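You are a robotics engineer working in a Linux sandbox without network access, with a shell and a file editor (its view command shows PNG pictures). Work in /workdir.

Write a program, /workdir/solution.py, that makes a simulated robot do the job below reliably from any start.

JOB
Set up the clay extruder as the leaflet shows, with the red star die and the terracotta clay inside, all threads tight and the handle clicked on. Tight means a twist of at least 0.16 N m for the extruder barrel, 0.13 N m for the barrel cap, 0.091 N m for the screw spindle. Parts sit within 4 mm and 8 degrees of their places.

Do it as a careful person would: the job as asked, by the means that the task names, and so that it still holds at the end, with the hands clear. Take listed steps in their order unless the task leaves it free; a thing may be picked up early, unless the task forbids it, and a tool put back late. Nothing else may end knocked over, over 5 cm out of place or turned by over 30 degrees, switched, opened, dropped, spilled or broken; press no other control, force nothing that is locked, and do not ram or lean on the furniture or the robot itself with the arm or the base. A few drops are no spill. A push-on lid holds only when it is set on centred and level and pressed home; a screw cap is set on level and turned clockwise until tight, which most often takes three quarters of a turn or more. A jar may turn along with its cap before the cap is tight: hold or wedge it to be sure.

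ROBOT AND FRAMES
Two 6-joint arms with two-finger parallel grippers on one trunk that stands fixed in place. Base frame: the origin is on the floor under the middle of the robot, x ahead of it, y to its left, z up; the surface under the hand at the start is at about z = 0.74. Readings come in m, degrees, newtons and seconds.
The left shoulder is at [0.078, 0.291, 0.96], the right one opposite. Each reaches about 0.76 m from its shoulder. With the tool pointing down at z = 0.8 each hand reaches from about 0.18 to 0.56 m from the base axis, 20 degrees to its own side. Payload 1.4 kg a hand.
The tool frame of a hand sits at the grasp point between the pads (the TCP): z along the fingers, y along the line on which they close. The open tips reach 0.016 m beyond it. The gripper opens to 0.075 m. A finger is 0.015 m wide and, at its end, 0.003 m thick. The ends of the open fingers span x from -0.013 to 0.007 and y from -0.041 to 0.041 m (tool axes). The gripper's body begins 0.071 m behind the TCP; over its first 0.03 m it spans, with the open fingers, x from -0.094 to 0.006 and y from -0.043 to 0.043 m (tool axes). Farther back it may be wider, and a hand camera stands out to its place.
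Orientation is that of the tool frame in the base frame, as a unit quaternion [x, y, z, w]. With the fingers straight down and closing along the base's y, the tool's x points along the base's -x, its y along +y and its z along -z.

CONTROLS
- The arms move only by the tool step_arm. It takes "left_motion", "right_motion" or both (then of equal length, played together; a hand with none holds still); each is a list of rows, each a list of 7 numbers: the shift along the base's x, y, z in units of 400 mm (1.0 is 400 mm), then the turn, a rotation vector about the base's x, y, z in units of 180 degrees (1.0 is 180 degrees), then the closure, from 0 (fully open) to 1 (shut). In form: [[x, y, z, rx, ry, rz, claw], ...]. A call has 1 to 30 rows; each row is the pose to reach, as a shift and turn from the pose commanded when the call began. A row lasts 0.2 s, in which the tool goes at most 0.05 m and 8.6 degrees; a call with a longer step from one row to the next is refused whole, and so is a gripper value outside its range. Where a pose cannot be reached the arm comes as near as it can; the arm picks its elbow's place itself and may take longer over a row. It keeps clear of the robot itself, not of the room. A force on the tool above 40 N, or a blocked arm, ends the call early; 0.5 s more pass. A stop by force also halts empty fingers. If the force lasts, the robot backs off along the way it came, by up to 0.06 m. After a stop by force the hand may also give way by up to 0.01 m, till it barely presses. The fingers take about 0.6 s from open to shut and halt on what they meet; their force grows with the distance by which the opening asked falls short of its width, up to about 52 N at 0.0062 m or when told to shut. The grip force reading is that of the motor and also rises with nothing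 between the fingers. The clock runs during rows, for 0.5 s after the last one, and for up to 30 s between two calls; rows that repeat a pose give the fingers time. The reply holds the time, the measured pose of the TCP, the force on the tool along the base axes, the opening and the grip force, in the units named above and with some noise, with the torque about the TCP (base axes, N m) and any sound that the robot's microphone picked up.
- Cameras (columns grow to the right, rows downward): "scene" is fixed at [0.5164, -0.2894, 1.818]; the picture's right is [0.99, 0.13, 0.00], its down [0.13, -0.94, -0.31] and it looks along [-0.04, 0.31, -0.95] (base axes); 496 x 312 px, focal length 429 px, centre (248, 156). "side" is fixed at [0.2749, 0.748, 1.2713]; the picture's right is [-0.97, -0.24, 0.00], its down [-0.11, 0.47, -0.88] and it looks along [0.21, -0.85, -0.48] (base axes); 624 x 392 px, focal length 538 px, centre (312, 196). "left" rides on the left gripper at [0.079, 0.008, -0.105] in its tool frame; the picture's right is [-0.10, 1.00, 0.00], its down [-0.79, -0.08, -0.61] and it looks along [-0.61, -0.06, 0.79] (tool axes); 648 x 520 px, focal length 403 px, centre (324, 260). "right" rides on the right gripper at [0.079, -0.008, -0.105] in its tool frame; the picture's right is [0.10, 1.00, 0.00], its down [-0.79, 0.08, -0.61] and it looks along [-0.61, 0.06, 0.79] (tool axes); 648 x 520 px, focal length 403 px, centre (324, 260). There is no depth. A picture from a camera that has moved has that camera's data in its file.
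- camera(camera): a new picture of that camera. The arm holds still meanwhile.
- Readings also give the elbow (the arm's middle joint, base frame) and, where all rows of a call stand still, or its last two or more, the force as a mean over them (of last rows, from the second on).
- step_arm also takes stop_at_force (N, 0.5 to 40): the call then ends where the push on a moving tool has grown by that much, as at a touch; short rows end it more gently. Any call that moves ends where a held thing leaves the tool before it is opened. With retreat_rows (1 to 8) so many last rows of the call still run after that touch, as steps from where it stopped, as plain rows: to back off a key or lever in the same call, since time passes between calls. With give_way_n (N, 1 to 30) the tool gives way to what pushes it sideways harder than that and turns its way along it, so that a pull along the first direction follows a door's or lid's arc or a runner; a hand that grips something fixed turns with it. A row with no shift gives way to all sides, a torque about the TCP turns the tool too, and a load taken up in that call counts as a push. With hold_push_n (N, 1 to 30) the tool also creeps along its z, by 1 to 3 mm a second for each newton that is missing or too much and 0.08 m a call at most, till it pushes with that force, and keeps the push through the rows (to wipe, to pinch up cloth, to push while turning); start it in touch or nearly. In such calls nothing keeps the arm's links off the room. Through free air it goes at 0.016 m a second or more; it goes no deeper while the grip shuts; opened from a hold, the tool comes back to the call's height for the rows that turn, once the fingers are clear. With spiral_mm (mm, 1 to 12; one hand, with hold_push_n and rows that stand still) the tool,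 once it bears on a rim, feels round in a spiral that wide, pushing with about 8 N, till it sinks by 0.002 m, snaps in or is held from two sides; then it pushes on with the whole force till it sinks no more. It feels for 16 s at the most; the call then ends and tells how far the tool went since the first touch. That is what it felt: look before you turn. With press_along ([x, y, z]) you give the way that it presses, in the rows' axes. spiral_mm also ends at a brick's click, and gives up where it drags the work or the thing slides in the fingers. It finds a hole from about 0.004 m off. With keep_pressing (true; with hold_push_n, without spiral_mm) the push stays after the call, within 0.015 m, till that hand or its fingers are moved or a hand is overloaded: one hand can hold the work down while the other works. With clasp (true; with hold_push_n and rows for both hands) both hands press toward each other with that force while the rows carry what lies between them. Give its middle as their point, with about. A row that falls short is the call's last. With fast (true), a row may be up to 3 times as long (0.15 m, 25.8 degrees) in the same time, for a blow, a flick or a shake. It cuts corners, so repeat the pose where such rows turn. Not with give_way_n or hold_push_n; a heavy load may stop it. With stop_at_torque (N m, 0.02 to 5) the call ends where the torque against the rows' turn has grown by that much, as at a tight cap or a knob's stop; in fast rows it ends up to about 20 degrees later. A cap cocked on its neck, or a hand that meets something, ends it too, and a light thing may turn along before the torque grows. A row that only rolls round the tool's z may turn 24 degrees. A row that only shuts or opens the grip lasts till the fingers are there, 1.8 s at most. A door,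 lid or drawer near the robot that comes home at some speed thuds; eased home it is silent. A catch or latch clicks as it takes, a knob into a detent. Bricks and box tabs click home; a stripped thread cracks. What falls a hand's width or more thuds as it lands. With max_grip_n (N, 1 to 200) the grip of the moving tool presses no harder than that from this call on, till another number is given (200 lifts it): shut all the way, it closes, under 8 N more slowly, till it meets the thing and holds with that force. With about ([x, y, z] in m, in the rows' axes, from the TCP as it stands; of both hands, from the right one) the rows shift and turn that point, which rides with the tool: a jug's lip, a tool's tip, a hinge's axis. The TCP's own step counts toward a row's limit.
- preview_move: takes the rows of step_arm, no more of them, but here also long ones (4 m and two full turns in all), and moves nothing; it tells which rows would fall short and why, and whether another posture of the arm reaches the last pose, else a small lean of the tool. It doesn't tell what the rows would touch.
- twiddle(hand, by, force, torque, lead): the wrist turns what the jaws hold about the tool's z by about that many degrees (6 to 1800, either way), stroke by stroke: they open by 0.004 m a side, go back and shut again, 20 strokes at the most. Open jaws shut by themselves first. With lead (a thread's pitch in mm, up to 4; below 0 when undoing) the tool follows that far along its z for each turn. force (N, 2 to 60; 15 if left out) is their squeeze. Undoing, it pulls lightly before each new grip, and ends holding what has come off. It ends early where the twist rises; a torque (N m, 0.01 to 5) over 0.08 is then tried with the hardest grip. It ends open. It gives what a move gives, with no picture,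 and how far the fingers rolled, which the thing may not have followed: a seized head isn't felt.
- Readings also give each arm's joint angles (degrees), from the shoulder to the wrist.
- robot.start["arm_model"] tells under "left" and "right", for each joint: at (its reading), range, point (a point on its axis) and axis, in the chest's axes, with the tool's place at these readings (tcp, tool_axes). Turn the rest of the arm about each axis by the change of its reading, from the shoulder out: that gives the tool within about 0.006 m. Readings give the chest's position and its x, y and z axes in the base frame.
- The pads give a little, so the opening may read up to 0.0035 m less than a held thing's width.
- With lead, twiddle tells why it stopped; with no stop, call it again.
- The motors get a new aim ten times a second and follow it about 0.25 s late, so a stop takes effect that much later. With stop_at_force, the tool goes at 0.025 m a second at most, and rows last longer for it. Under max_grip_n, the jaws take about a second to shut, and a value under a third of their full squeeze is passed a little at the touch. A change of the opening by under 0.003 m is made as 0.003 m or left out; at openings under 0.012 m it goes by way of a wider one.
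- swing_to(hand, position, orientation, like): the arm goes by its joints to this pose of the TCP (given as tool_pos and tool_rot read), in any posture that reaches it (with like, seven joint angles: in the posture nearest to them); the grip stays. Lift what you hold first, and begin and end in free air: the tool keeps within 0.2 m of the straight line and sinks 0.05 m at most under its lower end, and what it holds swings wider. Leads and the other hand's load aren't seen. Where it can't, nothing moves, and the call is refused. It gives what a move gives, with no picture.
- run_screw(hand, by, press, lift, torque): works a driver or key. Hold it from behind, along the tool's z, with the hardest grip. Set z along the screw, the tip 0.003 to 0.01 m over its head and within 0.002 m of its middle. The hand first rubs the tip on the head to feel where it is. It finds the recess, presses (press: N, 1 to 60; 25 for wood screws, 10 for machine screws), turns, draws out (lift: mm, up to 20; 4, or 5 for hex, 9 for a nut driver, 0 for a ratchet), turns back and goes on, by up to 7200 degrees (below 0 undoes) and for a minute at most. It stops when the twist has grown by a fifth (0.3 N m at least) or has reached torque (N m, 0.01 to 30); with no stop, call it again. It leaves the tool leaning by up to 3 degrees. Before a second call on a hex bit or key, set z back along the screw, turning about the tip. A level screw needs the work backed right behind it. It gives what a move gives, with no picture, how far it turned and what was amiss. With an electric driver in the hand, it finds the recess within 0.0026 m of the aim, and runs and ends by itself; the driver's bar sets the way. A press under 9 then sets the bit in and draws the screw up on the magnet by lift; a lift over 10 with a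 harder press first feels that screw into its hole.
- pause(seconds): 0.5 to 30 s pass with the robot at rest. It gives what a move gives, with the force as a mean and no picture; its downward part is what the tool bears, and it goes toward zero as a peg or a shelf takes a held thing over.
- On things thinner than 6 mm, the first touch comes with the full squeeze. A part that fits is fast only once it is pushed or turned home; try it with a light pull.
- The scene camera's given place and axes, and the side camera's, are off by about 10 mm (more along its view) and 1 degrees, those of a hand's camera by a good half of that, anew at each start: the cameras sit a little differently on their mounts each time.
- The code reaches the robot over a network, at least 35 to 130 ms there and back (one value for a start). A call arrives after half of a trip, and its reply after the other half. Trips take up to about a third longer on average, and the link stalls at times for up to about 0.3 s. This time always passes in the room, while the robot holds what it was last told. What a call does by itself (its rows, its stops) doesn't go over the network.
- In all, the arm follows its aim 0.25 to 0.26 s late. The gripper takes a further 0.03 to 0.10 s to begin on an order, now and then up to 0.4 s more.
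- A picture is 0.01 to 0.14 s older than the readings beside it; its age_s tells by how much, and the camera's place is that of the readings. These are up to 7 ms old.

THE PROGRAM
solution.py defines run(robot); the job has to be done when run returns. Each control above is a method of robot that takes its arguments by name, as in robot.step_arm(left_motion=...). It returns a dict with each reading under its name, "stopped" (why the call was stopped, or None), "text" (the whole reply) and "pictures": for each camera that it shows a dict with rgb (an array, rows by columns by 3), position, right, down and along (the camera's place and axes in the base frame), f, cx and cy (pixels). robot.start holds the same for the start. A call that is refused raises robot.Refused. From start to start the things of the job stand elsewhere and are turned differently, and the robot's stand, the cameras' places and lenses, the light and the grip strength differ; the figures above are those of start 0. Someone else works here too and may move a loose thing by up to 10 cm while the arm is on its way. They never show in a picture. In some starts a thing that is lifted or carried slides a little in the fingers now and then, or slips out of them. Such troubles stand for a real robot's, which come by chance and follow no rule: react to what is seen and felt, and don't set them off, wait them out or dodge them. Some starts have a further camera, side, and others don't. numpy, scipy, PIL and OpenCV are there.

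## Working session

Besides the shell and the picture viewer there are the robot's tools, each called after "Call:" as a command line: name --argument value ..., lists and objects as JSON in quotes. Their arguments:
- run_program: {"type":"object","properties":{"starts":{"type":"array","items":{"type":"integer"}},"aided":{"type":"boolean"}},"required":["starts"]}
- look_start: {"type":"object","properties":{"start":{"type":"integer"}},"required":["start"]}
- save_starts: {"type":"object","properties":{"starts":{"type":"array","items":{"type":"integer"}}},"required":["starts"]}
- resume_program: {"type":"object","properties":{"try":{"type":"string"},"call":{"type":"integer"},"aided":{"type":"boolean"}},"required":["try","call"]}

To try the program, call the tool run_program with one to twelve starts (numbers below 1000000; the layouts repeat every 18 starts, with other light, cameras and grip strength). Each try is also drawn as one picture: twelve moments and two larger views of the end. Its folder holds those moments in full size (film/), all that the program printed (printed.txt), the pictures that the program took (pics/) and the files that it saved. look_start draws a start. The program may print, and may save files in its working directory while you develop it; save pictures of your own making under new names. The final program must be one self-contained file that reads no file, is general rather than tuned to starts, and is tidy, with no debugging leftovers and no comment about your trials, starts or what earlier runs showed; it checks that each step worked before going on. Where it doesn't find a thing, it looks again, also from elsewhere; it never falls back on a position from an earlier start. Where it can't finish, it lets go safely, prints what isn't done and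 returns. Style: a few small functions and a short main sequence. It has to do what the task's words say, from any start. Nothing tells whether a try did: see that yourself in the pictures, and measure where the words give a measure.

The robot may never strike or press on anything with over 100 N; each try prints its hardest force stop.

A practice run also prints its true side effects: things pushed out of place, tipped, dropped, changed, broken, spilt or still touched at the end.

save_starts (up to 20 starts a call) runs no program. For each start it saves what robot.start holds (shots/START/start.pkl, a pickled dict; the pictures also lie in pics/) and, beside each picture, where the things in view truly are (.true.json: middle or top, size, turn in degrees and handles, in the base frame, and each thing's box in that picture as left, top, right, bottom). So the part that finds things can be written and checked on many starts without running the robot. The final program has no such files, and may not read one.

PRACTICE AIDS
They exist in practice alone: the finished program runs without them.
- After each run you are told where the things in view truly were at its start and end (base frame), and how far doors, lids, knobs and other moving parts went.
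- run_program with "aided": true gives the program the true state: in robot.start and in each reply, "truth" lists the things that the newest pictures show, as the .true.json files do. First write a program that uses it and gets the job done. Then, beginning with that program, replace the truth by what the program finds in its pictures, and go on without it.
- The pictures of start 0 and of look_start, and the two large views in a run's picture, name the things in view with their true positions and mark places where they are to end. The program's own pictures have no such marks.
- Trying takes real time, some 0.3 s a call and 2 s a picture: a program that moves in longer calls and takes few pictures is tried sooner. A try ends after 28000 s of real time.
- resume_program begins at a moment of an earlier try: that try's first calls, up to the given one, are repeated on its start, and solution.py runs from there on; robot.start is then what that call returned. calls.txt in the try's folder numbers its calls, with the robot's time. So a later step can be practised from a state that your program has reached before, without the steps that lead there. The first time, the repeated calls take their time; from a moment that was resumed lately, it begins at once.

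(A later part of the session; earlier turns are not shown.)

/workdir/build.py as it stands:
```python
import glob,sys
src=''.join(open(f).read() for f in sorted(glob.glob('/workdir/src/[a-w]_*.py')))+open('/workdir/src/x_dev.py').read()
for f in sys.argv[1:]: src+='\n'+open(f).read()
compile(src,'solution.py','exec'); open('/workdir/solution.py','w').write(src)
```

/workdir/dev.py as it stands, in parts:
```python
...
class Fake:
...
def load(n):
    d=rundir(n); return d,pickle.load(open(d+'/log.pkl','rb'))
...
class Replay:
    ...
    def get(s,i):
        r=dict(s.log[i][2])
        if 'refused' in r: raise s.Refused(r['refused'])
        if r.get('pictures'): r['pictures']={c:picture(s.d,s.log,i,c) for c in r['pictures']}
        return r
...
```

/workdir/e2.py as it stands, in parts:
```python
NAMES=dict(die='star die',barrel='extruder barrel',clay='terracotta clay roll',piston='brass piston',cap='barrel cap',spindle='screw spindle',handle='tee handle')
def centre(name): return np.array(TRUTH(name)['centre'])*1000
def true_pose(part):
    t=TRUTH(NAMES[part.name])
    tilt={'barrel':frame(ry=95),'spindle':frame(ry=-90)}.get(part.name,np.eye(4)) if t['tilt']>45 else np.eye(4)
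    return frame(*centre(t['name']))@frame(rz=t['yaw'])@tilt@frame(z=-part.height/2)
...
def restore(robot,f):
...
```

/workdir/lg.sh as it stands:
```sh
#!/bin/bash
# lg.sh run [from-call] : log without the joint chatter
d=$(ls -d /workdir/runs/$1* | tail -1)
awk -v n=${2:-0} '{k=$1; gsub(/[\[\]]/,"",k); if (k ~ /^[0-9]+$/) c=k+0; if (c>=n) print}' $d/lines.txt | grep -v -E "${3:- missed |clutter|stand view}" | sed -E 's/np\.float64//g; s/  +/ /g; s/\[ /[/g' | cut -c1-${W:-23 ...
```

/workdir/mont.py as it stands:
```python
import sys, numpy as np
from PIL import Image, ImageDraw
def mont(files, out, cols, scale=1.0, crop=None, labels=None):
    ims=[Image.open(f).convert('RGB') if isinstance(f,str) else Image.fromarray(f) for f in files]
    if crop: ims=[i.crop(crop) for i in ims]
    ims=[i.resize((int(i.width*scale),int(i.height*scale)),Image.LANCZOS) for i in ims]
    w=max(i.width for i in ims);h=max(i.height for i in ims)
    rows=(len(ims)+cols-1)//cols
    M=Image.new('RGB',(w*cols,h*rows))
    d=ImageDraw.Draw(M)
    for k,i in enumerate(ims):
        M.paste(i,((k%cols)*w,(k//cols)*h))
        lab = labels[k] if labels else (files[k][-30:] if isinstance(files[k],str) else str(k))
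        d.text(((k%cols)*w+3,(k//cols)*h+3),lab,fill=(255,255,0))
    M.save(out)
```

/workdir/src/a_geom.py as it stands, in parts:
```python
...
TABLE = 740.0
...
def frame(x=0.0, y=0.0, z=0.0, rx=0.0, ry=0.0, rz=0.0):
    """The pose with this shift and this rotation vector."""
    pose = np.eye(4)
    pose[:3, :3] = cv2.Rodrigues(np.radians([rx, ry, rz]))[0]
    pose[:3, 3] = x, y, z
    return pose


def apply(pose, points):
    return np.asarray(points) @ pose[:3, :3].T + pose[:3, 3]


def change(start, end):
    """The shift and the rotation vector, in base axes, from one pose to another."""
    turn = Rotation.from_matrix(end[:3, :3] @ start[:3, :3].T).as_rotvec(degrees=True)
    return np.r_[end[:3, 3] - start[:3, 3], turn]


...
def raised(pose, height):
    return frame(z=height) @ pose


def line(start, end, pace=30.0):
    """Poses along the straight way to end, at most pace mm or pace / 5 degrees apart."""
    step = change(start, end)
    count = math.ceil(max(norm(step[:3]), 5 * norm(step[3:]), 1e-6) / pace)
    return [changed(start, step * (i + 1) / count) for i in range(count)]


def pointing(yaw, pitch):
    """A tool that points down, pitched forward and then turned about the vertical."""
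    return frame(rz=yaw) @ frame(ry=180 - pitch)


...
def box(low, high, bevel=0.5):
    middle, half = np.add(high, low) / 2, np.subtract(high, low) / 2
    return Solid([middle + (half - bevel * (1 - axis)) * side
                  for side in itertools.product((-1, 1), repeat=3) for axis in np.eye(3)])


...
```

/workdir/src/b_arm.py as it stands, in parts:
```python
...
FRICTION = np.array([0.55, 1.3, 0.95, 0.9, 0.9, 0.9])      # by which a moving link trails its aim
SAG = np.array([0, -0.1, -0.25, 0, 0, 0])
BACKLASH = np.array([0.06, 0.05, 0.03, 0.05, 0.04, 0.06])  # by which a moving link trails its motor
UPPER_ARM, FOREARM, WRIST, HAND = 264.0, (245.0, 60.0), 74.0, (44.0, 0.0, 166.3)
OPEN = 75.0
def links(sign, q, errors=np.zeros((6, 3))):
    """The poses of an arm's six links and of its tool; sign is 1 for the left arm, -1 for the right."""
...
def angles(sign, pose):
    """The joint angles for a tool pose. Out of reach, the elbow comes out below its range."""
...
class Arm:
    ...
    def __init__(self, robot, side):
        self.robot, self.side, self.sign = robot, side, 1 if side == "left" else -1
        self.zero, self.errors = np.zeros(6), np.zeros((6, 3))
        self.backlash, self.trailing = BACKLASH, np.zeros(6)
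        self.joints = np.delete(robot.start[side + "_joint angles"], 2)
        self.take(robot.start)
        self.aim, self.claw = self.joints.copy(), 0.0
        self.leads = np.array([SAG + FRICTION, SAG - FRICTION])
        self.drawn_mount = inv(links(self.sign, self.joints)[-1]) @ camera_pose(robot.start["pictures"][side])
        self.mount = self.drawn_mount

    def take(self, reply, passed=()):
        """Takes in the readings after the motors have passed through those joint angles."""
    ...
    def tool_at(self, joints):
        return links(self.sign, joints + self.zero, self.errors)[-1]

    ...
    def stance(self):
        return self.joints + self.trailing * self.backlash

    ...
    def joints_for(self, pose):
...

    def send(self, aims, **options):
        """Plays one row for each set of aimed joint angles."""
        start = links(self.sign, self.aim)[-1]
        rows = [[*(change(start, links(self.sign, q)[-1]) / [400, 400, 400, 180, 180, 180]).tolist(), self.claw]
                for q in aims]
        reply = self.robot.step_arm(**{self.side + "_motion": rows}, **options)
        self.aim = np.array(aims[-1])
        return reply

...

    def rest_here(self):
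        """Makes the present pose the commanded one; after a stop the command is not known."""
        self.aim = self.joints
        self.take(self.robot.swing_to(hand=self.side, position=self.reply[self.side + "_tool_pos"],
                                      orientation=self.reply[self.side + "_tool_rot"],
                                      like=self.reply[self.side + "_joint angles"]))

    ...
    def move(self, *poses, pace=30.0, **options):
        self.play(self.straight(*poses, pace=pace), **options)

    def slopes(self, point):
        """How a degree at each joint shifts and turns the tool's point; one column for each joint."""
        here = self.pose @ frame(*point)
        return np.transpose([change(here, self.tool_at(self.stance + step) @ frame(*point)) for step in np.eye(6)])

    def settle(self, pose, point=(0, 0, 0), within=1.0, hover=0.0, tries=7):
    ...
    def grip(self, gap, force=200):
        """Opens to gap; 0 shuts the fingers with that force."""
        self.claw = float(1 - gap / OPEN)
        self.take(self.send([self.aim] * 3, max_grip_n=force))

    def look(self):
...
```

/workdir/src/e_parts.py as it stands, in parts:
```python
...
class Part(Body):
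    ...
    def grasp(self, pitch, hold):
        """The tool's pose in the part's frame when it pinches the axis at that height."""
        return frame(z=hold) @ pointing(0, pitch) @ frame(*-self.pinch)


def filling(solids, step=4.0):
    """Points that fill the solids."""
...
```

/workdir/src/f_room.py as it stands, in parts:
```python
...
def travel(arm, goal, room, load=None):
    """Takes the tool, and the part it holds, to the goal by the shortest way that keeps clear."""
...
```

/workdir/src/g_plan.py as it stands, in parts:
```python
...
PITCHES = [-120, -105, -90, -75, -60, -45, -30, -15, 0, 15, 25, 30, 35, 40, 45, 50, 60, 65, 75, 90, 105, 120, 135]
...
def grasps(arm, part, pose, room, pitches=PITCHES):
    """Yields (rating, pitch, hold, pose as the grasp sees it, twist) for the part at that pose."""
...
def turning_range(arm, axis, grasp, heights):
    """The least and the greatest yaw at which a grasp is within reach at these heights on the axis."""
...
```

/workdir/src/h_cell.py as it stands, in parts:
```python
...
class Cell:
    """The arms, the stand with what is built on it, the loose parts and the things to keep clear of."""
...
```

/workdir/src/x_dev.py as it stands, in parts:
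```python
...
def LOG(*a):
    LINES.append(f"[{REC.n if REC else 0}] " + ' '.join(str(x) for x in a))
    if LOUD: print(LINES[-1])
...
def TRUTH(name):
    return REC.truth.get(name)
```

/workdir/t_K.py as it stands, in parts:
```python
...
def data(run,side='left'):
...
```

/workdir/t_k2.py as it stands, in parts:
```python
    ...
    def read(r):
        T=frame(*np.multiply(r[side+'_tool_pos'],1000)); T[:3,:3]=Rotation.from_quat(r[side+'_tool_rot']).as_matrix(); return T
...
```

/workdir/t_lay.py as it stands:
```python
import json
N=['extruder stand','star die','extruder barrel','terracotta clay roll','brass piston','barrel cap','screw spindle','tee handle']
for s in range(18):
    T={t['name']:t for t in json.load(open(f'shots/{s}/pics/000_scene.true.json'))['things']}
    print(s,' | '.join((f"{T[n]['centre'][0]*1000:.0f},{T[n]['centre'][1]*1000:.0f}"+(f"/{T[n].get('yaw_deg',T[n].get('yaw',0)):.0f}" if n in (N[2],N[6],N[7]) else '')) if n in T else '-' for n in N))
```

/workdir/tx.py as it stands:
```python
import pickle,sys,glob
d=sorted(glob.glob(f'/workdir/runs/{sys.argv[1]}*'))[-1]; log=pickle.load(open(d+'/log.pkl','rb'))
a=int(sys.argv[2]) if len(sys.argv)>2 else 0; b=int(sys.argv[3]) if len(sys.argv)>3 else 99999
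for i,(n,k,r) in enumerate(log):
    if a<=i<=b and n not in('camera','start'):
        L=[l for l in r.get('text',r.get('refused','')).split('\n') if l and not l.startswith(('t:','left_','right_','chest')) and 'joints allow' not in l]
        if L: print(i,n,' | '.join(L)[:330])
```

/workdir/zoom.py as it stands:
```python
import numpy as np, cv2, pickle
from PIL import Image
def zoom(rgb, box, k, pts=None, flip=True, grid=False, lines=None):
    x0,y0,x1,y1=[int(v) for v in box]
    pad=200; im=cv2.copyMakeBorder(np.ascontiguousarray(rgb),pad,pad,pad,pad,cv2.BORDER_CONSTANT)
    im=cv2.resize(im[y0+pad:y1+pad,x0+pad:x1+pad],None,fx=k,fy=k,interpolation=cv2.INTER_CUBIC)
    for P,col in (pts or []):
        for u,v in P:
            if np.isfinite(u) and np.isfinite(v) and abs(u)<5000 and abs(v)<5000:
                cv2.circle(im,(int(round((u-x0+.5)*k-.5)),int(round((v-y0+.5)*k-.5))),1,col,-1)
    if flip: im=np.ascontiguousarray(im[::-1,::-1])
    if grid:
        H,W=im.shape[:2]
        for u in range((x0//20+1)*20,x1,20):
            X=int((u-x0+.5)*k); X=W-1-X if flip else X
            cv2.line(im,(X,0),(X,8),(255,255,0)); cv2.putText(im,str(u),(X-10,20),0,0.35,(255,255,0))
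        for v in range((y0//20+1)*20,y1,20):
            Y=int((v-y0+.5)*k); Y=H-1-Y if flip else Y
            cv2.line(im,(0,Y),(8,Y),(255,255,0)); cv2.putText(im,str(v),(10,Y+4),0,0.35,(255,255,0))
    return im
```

```bash
cd /workdir; cat > plot.py <<'E'
import numpy as np,cv2
COL=[(200,0,0),(0,140,0),(0,0,220),(0,140,200),(180,0,180),(90,90,90)]
def plot(series,w=430,h=330,title='',lines=False):
    im=np.full((h,w,3),255,np.uint8); X=np.concatenate([s[0] for s in series]); Y=np.concatenate([s[1] for s in series])
    x0,x1,y0,y1=X.min(),X.max()+1e-9,Y.min(),Y.max()+1e-9
    f=lambda x,y:(int(40+(x-x0)/(x1-x0)*(w-50)),int(h-22-(y-y0)/(y1-y0)*(h-40)))
    for lo,hi,ax in((x0,x1,0),(y0,y1,1)):
        st=10**np.floor(np.log10((hi-lo)/3)); st*=[1,2,5][int(np.searchsorted([7,16],(hi-lo)/st))]
        for v in np.arange(np.ceil(lo/st)*st,hi,st):
            a,b=(f(v,y0),f(v,y1)) if ax==0 else (f(x0,v),f(x1,v)); cv2.line(im,a,b,(215,215,215) if abs(v)>1e-9 else (120,120,120))
            cv2.putText(im,f'{round(v,4):g}',(a[0]-10,h-6) if ax==0 else (2,a[1]+4),0,.38,(0,0,0))
    for k,s in enumerate(series):
        P=[f(x,y) for x,y in zip(*s)]
        for p in P: cv2.circle(im,p,2,COL[k%6],-1)
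        if lines: cv2.polylines(im,[np.array(P)],False,COL[k%6])
    cv2.putText(im,title,(50,12),0,.45,(0,0,0)); return im
def grid(ims,n,f='v/a.png'):
    while len(ims)%n: ims.append(np.full_like(ims[0],255))
    cv2.imwrite(f,np.vstack([np.hstack(ims[i:i+n]) for i in range(0,len(ims),n)]))
E
sed -i '/matplotlib/d; /^fig,ax/,$d' t_K.py; cat >> t_K.py <<'E'
from plot import *
S=[[] for j in range(6)]
for run in ('019_start8','020_start8','017_start8','018_start8','016_start8'):
    try: D=data(run)
    except Exception as e: print(run,e); continue
    e=np.array([d[1] for d in D]); t=np.array([d[2] for d in D]); ne=np.array([d[3] for d in D],bool)
    for j in range(6):
        if ne.any(): S[j].append((e[ne,j],t[ne,j]))
grid([plot(s,title=f'J{j+1}') for j,s in enumerate(S)],3)
E
python3 t_K.py
```

```text
(no output)
```

View /workdir/v/a.png

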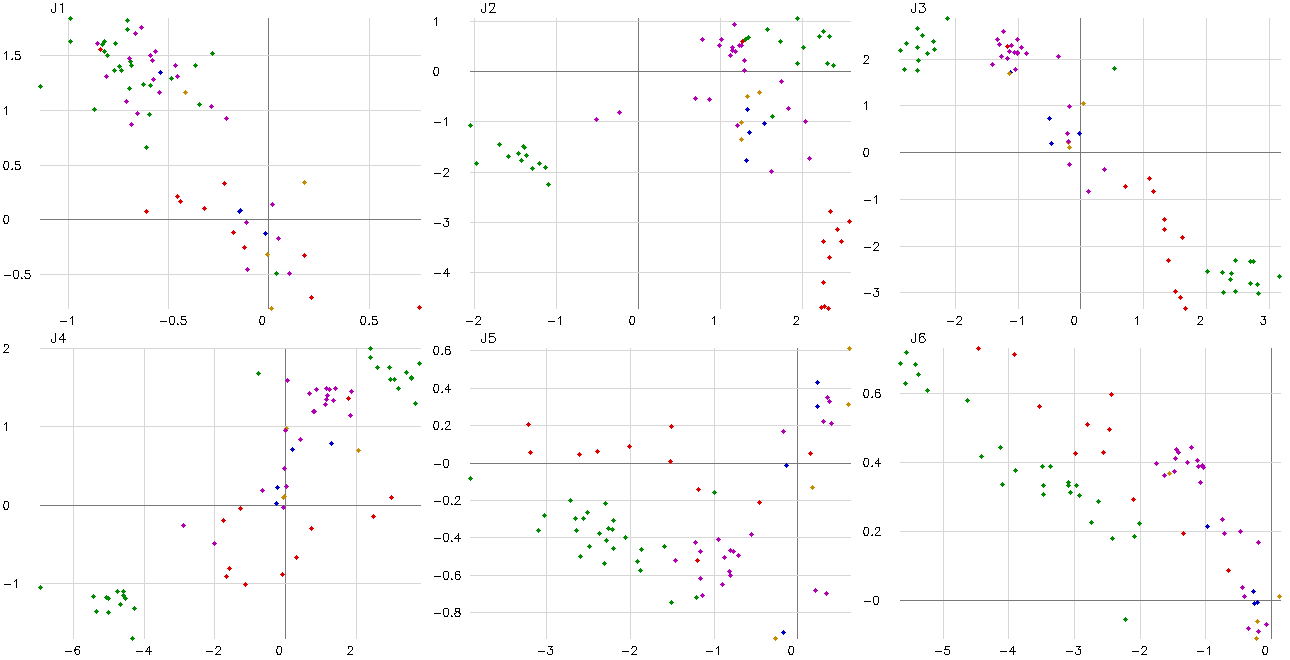

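```bash
cd /workdir; head -5 runs/020_start8/calls.txt; tail -2 runs/020_start8/calls.txt; python3 - <<'E'
s=open('src/b_arm.py').read()
a=s.index('    def send(self'); b=s.index('    def rest_here')
s=s[:a]+'''    def send(self, aims, claws, **options):
        """Plays one row for each set of aimed joint angles."""
        start = links(self.sign, self.aim)[-1]
        rows = [[*(change(start, links(self.sign, q)[-1]) / [400, 400, 400, 180, 180, 180]).tolist(), claw]
                for q, claw in zip(aims, claws)]
        reply = self.robot.step_arm(**{self.side + "_motion": rows}, **options)
        self.aim = np.array(aims[-1])
        return reply

    def spaced(self, aims):
        """The aims, with as many between them as the longest step of a row calls for."""
        rows = []
        for a, b in zip([self.aim, *aims], aims):
            count, excess = 1, 2
            while excess > 1:
                poses = [links(self.sign, q)[-1] for q in np.linspace(a, b, count + 1)]
                excess = max(max(norm(step[:3]) / 48, norm(step[3:]) / 8.4) for step in map(change, poses, poses[1:]))
                count = math.ceil(count * max(excess, 1))
            rows += list(np.linspace(a, b, count + 1)[1:])
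        return rows

    def follow(self, way, rest=1, free=True, gap=None, push=0.0, **options):
        """Takes the links through these joint angles, aiming ahead by friction; False if stopped.

        With gap the fingers go there first. With push the tool bears straight down with that force.
        After a move in free air the aim is eased, and the friction is learned from what was missed.
        """
        aims, last, run, claw = [], self.stance, np.zeros(6), self.claw
        lead = self.aim - self.load - last
        if gap is not None:
            aims = [last + self.leads.mean(0)] * 2 if self.load.any() else []
            self.claw, self.load = float(1 - gap / OPEN), np.zeros(6)
        waiting = len(self.spaced(aims))
        aims += [aims[-1] if aims else self.aim] * (gap is not None)
        if push and not self.load.any():
            aims += [last + lead + share * push * self.give(last) for share in (0.5, 1)]
        for q in way:
            step = q - last
            run = np.where((step * run >= 0) | (abs(step) < 0.1), run + step, step)
            wanted = np.select([run > 0.05, run < -0.05], self.leads, lead)
            self.load = push * self.give(q) if push else np.zeros(6)
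            if abs(wanted - lead).max() > 0.5:
                aims.append(last + wanted + self.load)
            aims.append(q + wanted + self.load)
            last, lead = q, wanted
        aims = self.spaced(aims + aims[-1:] * (rest + free) + [last + self.leads.mean(0)] * free)
        claws = [claw] * waiting + [self.claw] * (len(aims) - waiting)
        for i in range(0, len(aims), 30):
            reply = self.send(aims[i:i + 30], claws[i:i + 30], **options)
            if reply["stopped"] or "out of reach" in reply["text"]:
                self.take(reply)
                self.aim, self.load = self.joints, np.zeros(6)
                return False
        self.take(reply, way[:-1])
        missed = last - self.stance
        LOG(self.side, 'missed', missed, 'run', np.clip(run, -9, 9).round(1))
        if free:
            self.leads += np.clip(0.5 * missed, -0.4, 0.4) * [run > 0.05, run < -0.05]
        return True

'''+s[b:]
s=s.replace('''        self.aim, self.claw = self.joints.copy(), 0.0
''','''        self.aim, self.load, self.claw = self.joints.copy(), np.zeros(6), 0.0
''')
s=s.replace('''    def slopes(self, point):
        """How a degree at each joint shifts and turns the tool's point; one column for each joint."""
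        here = self.pose @ frame(*point)
        return np.transpose([change(here, self.tool_at(self.stance + step) @ frame(*point)) for step in np.eye(6)])
''','''    def slopes(self, point, q=None):
        """How a degree at each joint shifts and turns the tool's point; one column for each joint."""
        q = self.stance if q is None else q
        here = self.tool_at(q) @ frame(*point)
        return np.transpose([change(here, self.tool_at(q + step) @ frame(*point)) for step in np.eye(6)])

    def give(self, q):
        """By how far each joint is aimed past its place for each newton of downward push."""
        return -self.slopes((0, 0, 8), q)[2] * np.degrees(0.001) / STIFFNESS
''')
s=s.replace('''        self.claw = float(1 - gap / OPEN)
        self.take(self.send([self.aim] * 3, max_grip_n=force))
''','''        self.follow([], free=False, gap=gap, max_grip_n=force)
''')
s=s.replace('''UPPER_ARM, FOREARM''','''STIFFNESS = np.array([1.4, 1.4, 1.4, 0.7, 0.175, 0.175])    # N m for each degree
UPPER_ARM, FOREARM''',1)
open('src/b_arm.py','w').write(s)
E
cat > t_plan.py <<'E'
from dev import *
import json,time
exec(open('e2.py').read().split('def setup')[0])
def truth_of(n):
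    T={}
    for f in glob.glob(f'shots/{n}/pics/*.true.json'):
        j=json.load(open(f))
        for t in (j if isinstance(j,list) else j.get('things',j.get('truth'))): T[t['name']]=t
    return T
def fake_cell(n):
    global TRUTH
    T=truth_of(n); TRUTH=T.get
    cell=Cell(Fake(start(n))); c=centre('extruder stand'); cell.tower.pose=frame(c[0]-2.5,c[1],TABLE)
    for a in (cell.left,cell.right):
        a.home=a.joints_for(frame(270,400*a.sign,980)@pointing(10*a.sign,0)); a.joints=a.home
    for p in cell.parts: p.pose=true_pose(p) if NAMES[p.name] in T else None
    cl=[]
    for k,t in T.items():
        if k not in NAMES.values() and k!='extruder stand' and 'leaflet' not in k:
            h=np.array(t['size'])*500; cl.append(apply(frame(*centre(k),rz=t['yaw']),filling([box(-h,h)],6)))
    cell.clutter=np.vstack(cl); return cell
if __name__=='__main__':
  for n in range(18):
    cell=fake_cell(n); L,R=cell.left,cell.right; out=[]
    for part in cell.parts:
        if part.pose is None: out.append(part.name+'?'); continue
        if part.name=='cap': part.entry,part.seat=148,142
        room=cell.room(L,part); t0=time.time()
        rng={p:np.ptp(turning_range(L,cell.tower.pose,part.grasp(p,part.holds[0]),(part.seat,part.entry+25))) for p in PITCHES if p>=25}
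        G=list(grasps(L,part,part.pose,room)); D=[g for g in G if rng.get(g[1],0)>=(40 if part.name in('barrel','cap','spindle') else 5)]
        GR=list(grasps(R,part,part.pose,cell.room(R,part)))
        b=lambda G:round(max([g[0] for g in G],default=0),1)
        out.append(f"{part.name[:3]} {b(D)}"+(f"/L{b(G)}/R{b(GR)}" if b(D)<.5 else ''))
        if n in(0,1,5) and part.name in('spindle','barrel'): print('   ',part.name,{k:int(v) for k,v in rng.items()})
        part.pose=None
    print(n,' | '.join(out))
E
time python3 t_plan.py
```

```text
1 3.7 s step_arm
2 6.1 s step_arm
3 6.2 s camera
4 10.3 s step_arm
5 10.3 s camera
387 838.3 s camera
388 843.6 s step_arm
    barrel {25: 110, 30: 110, 35: 110, 40: 110, 45: 110, 50: 110, 60: 110, 65: 110, 75: 110, 90: 110, 105: 0, 120: 0, 135: 0}
    spindle {25: 30, 30: 80, 35: 100, 40: 110, 45: 110, 50: 110, 60: 110, 65: 110, 75: 110, 90: 110, 105: 0, 120: 0, 135: 0}
0 die 1.0 | bar 0/L1.0/R0 | cla 1.0 | pis 1.0 | cap 0/L0/R1.0 | spi 0/L0.4/R1.0 | han 1.0
    barrel {25: 45, 30: 90, 35: 110, 40: 110, 45: 110, 50: 110, 60: 110, 65: 110, 75: 110, 90: 110, 105: 0, 120: 0, 135: 0}
    spindle {25: 0, 30: 0, 35: 40, 40: 75, 45: 90, 50: 105, 60: 110, 65: 110, 75: 110, 90: 110, 105: 0, 120: 0, 135: 0}
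1 die 1.0 | bar 0.3/L1.0/R0 | cla 1.0 | pis 1.0 | cap 1.0 | spi 0/L0/R0.8 | han 1.0
2 die 1.0 | bar 0/L0.6/R0 | cla 1.0 | pis 1.0 | cap 0/L0/R1.0 | spi 0.6 | han 1.0
3 die 1.0 | bar 0.0/L1.0/R0.2 | cla 1.0 | pis 0/L0/R1.0 | cap 1.0 | spi 0.6 | han 1.0
4 die 1.0 | bar 0.7 | cla 1.0 | pis 1.0 | cap 1.0 | spi 0/L0/R0.1 | han 0.9
    barrel {25: 110, 30: 110, 35: 110, 40: 110, 45: 110, 50: 110, 60: 110, 65: 110, 75: 110, 90: 0, 105: 0, 120: 0, 135: 0}
    spindle {25: 110, 30: 110, 35: 110, 40: 110, 45: 110, 50: 110, 60: 110, 65: 110, 75: 110, 90: 110, 105: 0, 120: 0, 135: 0}
5 die 1.0 | bar 0.0/L0.3/R0 | cla 1.0 | pis 1.0 | cap 1.0 | spi 1.0 | han 1.0
6 die 1.0 | bar 0.3/L0.5/R0 | cla 1.0 | pis 0.2/L0.2/R0.9 | cap 1.0 | spi 1.0 | han 1.0Traceback (most recent call last):
  File "/workdir/t_plan.py", line 24, in <module>
    cell=fake_cell(n); L,R=cell.left,cell.right; out=[]
  File "/workdir/t_plan.py", line 13, in fake_cell
    cell=Cell(Fake(start(n))); c=centre('extruder stand'); cell.tower.pose=frame(c[0]-2.5,c[1],TABLE)
                                 ~~~~~~^^^^^^^^^^^^^^^^^^
  File "<string>", line 2, in centre
TypeError: 'NoneType' object is not subscriptable

real	1m32.512s
user	1m32.861s
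sys	0m0.381s
```

```bash
cd /workdir; cat > m5.py <<'E'
def park(cell):
    R=cell.right; travel(R,R.tool_at(R.home),cell.room(R))
def main(robot):
    cell=restore(robot,'/workdir/runs/019_start8/ck_piston.pkl'); L,R=cell.left,cell.right
    for a in (L,R): a.load=np.zeros(6)
    L.reply=robot.pause(seconds=.5); L.take(L.reply)
    LOG('before',L.joints,L.aim,L.leads); L.rest_here(); LOG('after',L.joints,L.aim,L.reply['t']); L.leads=np.array([SAG+FRICTION,SAG-FRICTION])
    park(cell)
    for (x,y),yaw,pitch in (((370,170),-20,40),((370,170),20,40)):
        goal=frame(x,y,TABLE+15)@pointing(yaw,pitch)
        travel(L,raised(goal,40),cell.room(L)); L.grip(0,20); L.move(raised(goal,8)); L.move(raised(goal,-3),free=False)
        q=L.stance.copy(); p0=L.pose
        for F in (0,5,10,15,20,25,20,10,0):
            r=L.send([q+L.leads.mean(0)+F*L.give(q)]*4,[L.claw]*4); L.take(r)
            LOG('K',F,'lag',L.aim-L.joints,'moved',change(p0,L.pose).round(1),'F',r['left_force'],'M',r['left_moment'],'q',L.joints)
            if r['stopped']: L.aim=L.joints; break
        L.move(raised(goal,40))
E
python3 build.py e2.py m5.py
```

```text
(no output)
```

Call:
resume_program --try "019_start8" --call 289 --aided true

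```text
start 8: the program ran to its end; ended at 644 s after 31 calls; force stops 0; side effects: none; picture: runs/021_start8/film.png
truly, at the start (base frame, m): star die middle [0.629, 0.277, 0.746], turned -128.0 degrees; terracotta clay roll middle [0.346, 0.474, 0.765], turned 73.0 degrees; brass piston middle [0.476, 0.454, 0.751], turned -164.0 degrees; extruder barrel middle [0.286, 0.316, 0.759], turned -114.0 degrees; barrel cap middle [0.448, 0.073, 0.751], turned 119.0 degrees; screw spindle middle [0.588, 0.167, 0.753], turned -178.0 degrees; tee handle middle [0.615, 0.101, 0.752], turned 150.0 degrees; stamper channel middle [0.43, -0.291, 0.762], turned -86.0 degrees; stamper cradle middle [0.445, -0.5, 0.755], turned -90.0 degrees; letter a block middle [0.505, -0.32, 0.754], turned 86.0 degrees; letter e block middle [0.505, -0.26, 0.754], turned -90.0 degrees; square die middle [0.425, 0.48, 0.746], turned -70.0 degrees; extruder stand middle [0.462, 0.3, 0.773], turned -90.0 degrees; strap die middle [0.425, 0.54, 0.746], turned -70.0 degrees; spindle block middle [0.5, 0.175, 0.755], turned -90.0 degrees
truly, at the end (base frame, m): brass piston middle [0.461, 0.3, 0.876], turned -95.0 degrees; extruder barrel middle [0.461, 0.301, 0.844], turned -147.0 degrees; barrel cap middle [0.448, 0.073, 0.751], turned 119.0 degrees; screw spindle middle [0.588, 0.167, 0.753], turned -178.0 degrees; tee handle middle [0.615, 0.101, 0.752], turned 150.0 degrees; spindle block middle [0.5, 0.175, 0.755], turned -90.0 degrees; extruder stand middle [0.463, 0.301, 0.773], turned -91.0 degrees; stamper channel middle [0.43, -0.291, 0.762], turned -86.0 degrees; stamper cradle middle [0.445, -0.5, 0.755], turned -90.0 degrees; square die middle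 [0.425, 0.48, 0.746], turned -70.0 degrees; letter a block middle [0.505, -0.32, 0.754], turned 86.0 degrees; letter e block middle [0.505, -0.26, 0.754], turned -90.0 degrees; strap die middle [0.425, 0.54, 0.746], turned -70.0 degrees; extruder leaflet middle [0.791, 0.292, 0.873], turned -85.0 degrees
```

```bash
cd /workdir; W=260 ./lg.sh 021 0 'settle'; python3 tx.py 021
```

```text
[1] before [0.43 9.68 98.75 44.43 92.13 1.56] [0.28 9.84 99.08 43.83 89.84 -0.17] [[0.38 1.7 0.49 1.78 0.19 -0.66]
 [-0.51 -1.11 -1.88 -1.49 -2.44 -2.83]]
[2] after [0.36 9.65 98.73 44.46 92.1 1.51] [0.43 9.68 98.75 44.43 92.13 1.56] 591.0
[3] right missed [0.05 -0.78 2.13 -1.69 -0.65 0.01] run [-9. -9. 9. 9. 9. 6.9]
[4] left missed [-0.04 0.93 -0.49 -1.78 0.19 -0.54] run [-0.1 9. 9. -9. -0.6 1.2]
[5] left missed [0.18 0.01 0.01 0.47 0.11 0.09] run [0. 0. 0. 0. 0. 0.]
[6] left missed [-0. -0.31 0.01 -0.4 -0.14 -0.12] run [0.1 9. 0.9 -9. 0.3 -0.5]
[7] left missed [-0.29 0.87 -0.44 -0.2 -0.21 -0.13] run [-0. 2.9 0.2 -3.9 -0.1 -0.1]
[8] K 0 lag [0.27 0.31 -0.32 -0.49 0.31 -0.08] moved [0.9 0.4 1.4 -0.3 -0.1 0.1] F [-3.4, 2.3, 5.6] M [0.03, 0.09, 0.03] q [23.46 21.7 151.31 -35.58 91.43 2.75]
[9] K 5 lag [0.24 1.27 0.37 0.6 0.04 -0.08] moved [0.2 1.1 0.2 -0.1 0. 0.1] F [-1.9, 0.4, 9.0] M [0.09, 0.17, 0.11] q [23.49 21.87 151.39 -35.76 91.55 2.75]
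[10] K 10 lag [0.19 2.27 1.04 1.77 -0.04 -0.17] moved [-0.4 0.7 -0.4 -0.2 0.1 0.1] F [-0.8, -0.2, 10.8] M [0.07, 0.1, 0.05] q [23.55 21.99 151.48 -36. 91.49 2.83]
[11] K 15 lag [0.13 3.21 1.24 3.86 -0.18 -0.18] moved [-1.3 0.6 -0.9 -0.4 -0.3 -0. ] F [-2.1, 0.3, 13.0] M [0.06, 0.13, 0.07] q [23.6 22.18 152.05 -37.17 91.48 2.84]
[12] K 20 lag [-0.08 3.96 1.41 6.29 -0.3 -0.23] moved [-2.3 -0.5 -1.8 -0.6 -0.8 -0.2] F [-2.1, 2.0, 17.6] M [0.04, 0.1, -0.03] q [23.81 22.55 152.65 -38.68 91.46 2.88]
[13] K 25 lag [0.17 4.73 1.62 8.37 -0.31 -0.28] moved [-3.2 1.1 -3.1 -0.9 -0.9 -0. ] F [-5.7, 0.9, 22.9] M [0.11, 0.11, 0.09] q [23.56 22.9 153.21 -39.84 91.31 2.93]
[14] K 20 lag [-0.07 3.78 0.83 7.53 -0.33 -0.31] moved [-2.7 -0.2 -1.7 -0.8 -1.3 -0.2] F [-5.3, 2.6, 20.6] M [0.05, 0.12, -0.01] q [23.81 22.72 153.23 -39.92 91.48 2.96]
[15] K 10 lag [0.19 1.81 -0.67 5.72 -0.06 -0.12] moved [-0.5 1. 0.2 -0.9 -1.6 0.1] F [-5.0, 2.1, 9.8] M [0.02, -0.01, 0.04] q [23.54 22.45 153.2 -39.95 91.51 2.78]
[16] K 0 lag [0.26 0.1 -1.39 1.85 0.03 -0.13] moved [1.3 1.5 1.8 -0.5 -1.2 0.3] F [-4.6, 2.1, 1.5] M [0.02, -0.03, 0.05] q [23.47 21.91 152.38 -37.93 91.71 2.81]
[17] left missed [0.07 0.7 -0.1 1.14 0.38 0.21] run [0. -9. -3.1 9. -0.3 -0.1]
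[18] left missed [0.09 -0.39 0.3 -0.29 0.47 0.7 ] run [9. 4.9 -9. 9. 9. 9. ]
[19] left missed [-0.04 0.02 -0.13 0.16 -0.06 0.08] run [0. 0. 0. 0. 0. 0.]
[20] left missed [-0.05 -0.01 -0.46 0.61 0.34 0.27] run [0. 6.7 1.7 -8.8 0.4 0.8]
[21] left missed [-0.1 0.56 0.06 -0.69 -0.44 -0.06] run [-0. 2.6 -0.2 -2.3 0.3 0.3]
[22] K 0 lag [0.01 0.24 -0.4 -0.04 0.3 0.09] moved [0.6 -0.3 0.9 -0. -0.1 -0. ] F [-1.5, -0.6, 2.7] M [-0.13, 0.01, -0.02] q [33.26 23.94 141.45 -14.34 120.68 45.84]
[23] K 5 lag [-0.02 1.28 0.24 0.53 -1.16 0.09] moved [-0.7 -0.9 -0.1 -0.2 0.2 -0.2] F [0.0, -1.2, 6.8] M [0.05, 0.12, 0.01] q [33.29 24. 141.52 -14.33 120.42 45.83]
[24] K 10 lag [-0.06 2.29 0.69 1.7 -2.61 0.17] moved [-1.5 -1.6 -1.2 -0.5 0.2 -0.4] F [-1.7, -0.2, 11.9] M [0.06, 0.13, 0.05] q [33.33 24.09 141.78 -14.92 120.16 45.76]
[25] K 15 lag [-0.1 3.22 1.48 2.18 -4.28 -0.04] moved [-1.7 -2. -1.9 -0.5 0.3 -0.3] F [-3.8, 0.6, 14.3] M [0.08, 0.0, 0.02] q [33.37 24.26 141.7 -14.82 120.11 45.97]
[26] K 20 lag [-0.05 4.23 2.02 3.1 -5.77 0.21] moved [-2.3 -1.8 -2.8 -0.6 0.4 -0.5] F [-5.6, -0.1, 20.5] M [0.19, 0.02, 0.17] q [33.32 24.35 141.88 -15.16 119.88 45.71]
[27] K 25 lag [-0.13 5.22 2.52 4.06 -7.41 0.25] moved [-3.1 -2.2 -3.6 -0.7 0.4 -0.6] F [-5.6, 0.1, 27.4] M [0.21, 0.07, 0.1] q [33.4 24.46 142.08 -15.54 119.81 45.67]
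[28] K 20 lag [-0.03 4.21 1.91 3.34 -5.82 0.28] moved [-1.9 -1.5 -2.6 -0.6 0.2 -0.5] F [-6.8, -0.4, 23.6] M [0.15, 0.03, 0.15] q [33.3 24.37 141.99 -15.4 119.93 45.64]
[29] K 10 lag [-0.01 2.29 0.57 1.99 -2.63 0.39] moved [-0.4 -1.3 -0.4 -0.5 -0.2 -0.4] F [-4.3, 0.5, 12.8] M [-0.05, 0.04, 0.06] q [33.28 24.09 141.91 -15.21 120.17 45.54]
[30] K 0 lag [-0.01 0.29 -0.77 0.5 0.13 0.16] moved [0.6 0.2 1.2 -0. -0.5 0. ] F [-4.6, 0.3, 4.7] M [-0.07, 0.01, 0.02] q [33.28 23.89 141.82 -14.89 120.84 45.77]
[31] left missed [-0. 0.31 0.01 0.3 -0.36 0.07] run [-0.1 -8.9 -2.1 9. -0.7 0. ]
```

```bash
cd /workdir; python3 - <<'E'
import json,glob
j=json.load(open('shots/0/pics/000_scene.true.json'))
print(type(j), list(j)[:5] if isinstance(j,dict) else '')
for t in (j if isinstance(j,list) else j.get('things')): print({k:v for k,v in t.items() if k not in('box',)})
E
python3 t_lay.py | cut -c1-250
```

```text
<class 'dict'> ['time_s', 'things']
{'name': 'star die', 'centre': [0.417, 0.231, 0.746], 'size': [0.026, 0.025, 0.013], 'yaw': 12.0, 'tilt': 0, 'foot_top_z': [0.74, 0.753]}
{'name': 'terracotta clay roll', 'centre': [0.62, 0.171, 0.765], 'size': [0.02, 0.02, 0.05], 'yaw': -174.0, 'tilt': 0, 'foot_top_z': [0.74, 0.79]}
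{'name': 'brass piston', 'centre': [0.517, -0.14, 0.751], 'size': [0.022, 0.021, 0.022], 'yaw': -46.0, 'tilt': 0, 'foot_top_z': [0.74, 0.762]}
{'name': 'extruder barrel', 'centre': [0.594, 0.253, 0.759], 'size': [0.043, 0.043, 0.095], 'yaw': -176.0, 'tilt': 95, 'foot_top_z': [0.733, 0.785]}
{'name': 'barrel cap', 'centre': [0.617, -0.208, 0.751], 'size': [0.039, 0.039, 0.022], 'yaw': -57.0, 'tilt': 0, 'foot_top_z': [0.74, 0.762]}
{'name': 'screw spindle', 'centre': [0.43, -0.179, 0.753], 'size': [0.027, 0.027, 0.079], 'yaw': -119.0, 'tilt': 90, 'foot_top_z': [0.74, 0.767]}
{'name': 'tee handle', 'centre': [0.375, 0.129, 0.752], 'size': [0.084, 0.023, 0.024], 'yaw': 101.0, 'tilt': 0, 'foot_top_z': [0.74, 0.764]}
{'name': 'square die', 'centre': [0.475, 0.23, 0.746], 'size': [0.026, 0.025, 0.013], 'yaw': -70.0, 'tilt': 0, 'foot_top_z': [0.74, 0.753]}
{'name': 'stamper channel', 'centre': [0.48, -0.541, 0.762], 'size': [0.154, 0.033, 0.044], 'yaw': -86.0, 'tilt': 0, 'foot_top_z': [0.74, 0.784]}
{'name': 'strap die', 'centre': [0.475, 0.29, 0.746], 'size': [0.026, 0.025, 0.013], 'yaw': -70.0, 'tilt': 0, 'foot_top_z': [0.74, 0.753]}
{'name': 'extruder stand', 'centre': [0.512, 0.05, 0.773], 'size': [0.13, 0.105, 0.066], 'yaw': -90.0, 'tilt': 0, 'foot_top_z': [0.74, 0.806]}
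{'name': 'letter e block', 'centre': [0.555, -0.51, 0.754], 'size': [0.02, 0.024, 0.028], 'yaw': -90.0, 'tilt': 0, 'foot_top_z': [0.74, 0.769]}
{'name': 'letter a block', 'centre': [0.555, -0.57, 0.754], 'size': [0.02, 0.024, 0.028], 'yaw': 86.0, 'tilt': 0, 'foot_top_z': [0.74, 0.768]}
{'name': 'spindle block', 'centre': [0.55, -0.075, 0.755], 'size': [0.05, 0.05, 0.03], 'yaw': -90.0, 'tilt': 0, 'foot_top_z': [0.74, 0.77]}
{'name': 'stamper cradle', 'centre': [0.495, -0.75, 0.755], 'size': [0.164, 0.072, 0.03], 'yaw': -90.0, 'tilt': 0, 'foot_top_z': [0.74, 0.77]}
0 512,50 | 417,231 | 594,253/-176 | 620,171 | 517,-140 | 617,-208 | 430,-179/-119 | 375,129/101
1 562,50 | 502,-171 | 481,344/159 | 679,133 | 582,215 | 516,-96 | 680,-121/-149 | 450,37/65
2 512,250 | 484,381 | 629,367/42 | 382,273 | 721,172 | 679,-62 | 447,151/173 | 447,38/-56
3 512,150 | 448,16 | 366,218/157 | 639,371 | 668,-69 | 593,-54 | 544,302/62 | 395,-67/-132
4 512,50 | 400,62 | 555,219/63 | 634,176 | 469,174 | 373,-211 | 609,-45/-29 | 497,-151/-179
5 462,300 | 582,206 | 414,429/157 | 345,219 | 400,113 | 373,-5 | 337,98/85 | 635,-3/-29
6 512,100 | 412,103 | 476,205/-35 | 619,-51 | 664,12 | 345,164 | 569,246/72 | 440,-108/-50
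7 - | 506,229 | 307,204/22 | 693,74 | 418,-65 | 491,-119 | 681,159/-31 | 658,-81/18
8 462,300 | 629,277 | 286,316/-114 | 346,474 | 476,454 | 448,73 | 588,167/-178 | 615,101/150
9 562,100 | 456,-44 | 633,314/-30 | 459,288 | 540,-111 | 438,68 | 687,167/103 | 387,-87/127
10 512,150 | 484,40 | 600,449/24 | 658,133 | 288,4 | 654,-4 | 333,104/77 | 403,-116/160
11 512,150 | 355,317 | 595,278/-57 | 559,391 | 383,-7 | 478,40 | 375,184/3 | 494,-176/-37
12 512,150 | 568,277 | 616,379/115 | 341,234 | 417,134 | 425,25 | 639,141/87 | 603,-76/-60
13 512,150 | 365,55 | 368,225/77 | 602,138 | 440,257 | 606,-95 | 488,-52/-87 | 701,127/-66
14 512,150 | 371,181 | 606,425/-74 | 559,253 | 653,-34 | 336,75 | 464,-177/-142 | 417,82/-70
15 512,250 | 544,413 | 358,285/96 | 604,492 | 610,170 | 403,88 | 375,380/23 | 669,-73/-117
16 512,50 | 347,157 | 460,372/37 | 548,186 | 620,-165 | 686,-133 | 359,-2/-130 | 293,-118/33
17 512,100 | 393,163 | 623,299/3 | 325,252 | 390,-22 | 340,108 | 662,97/-25 | 441,-144/157
```

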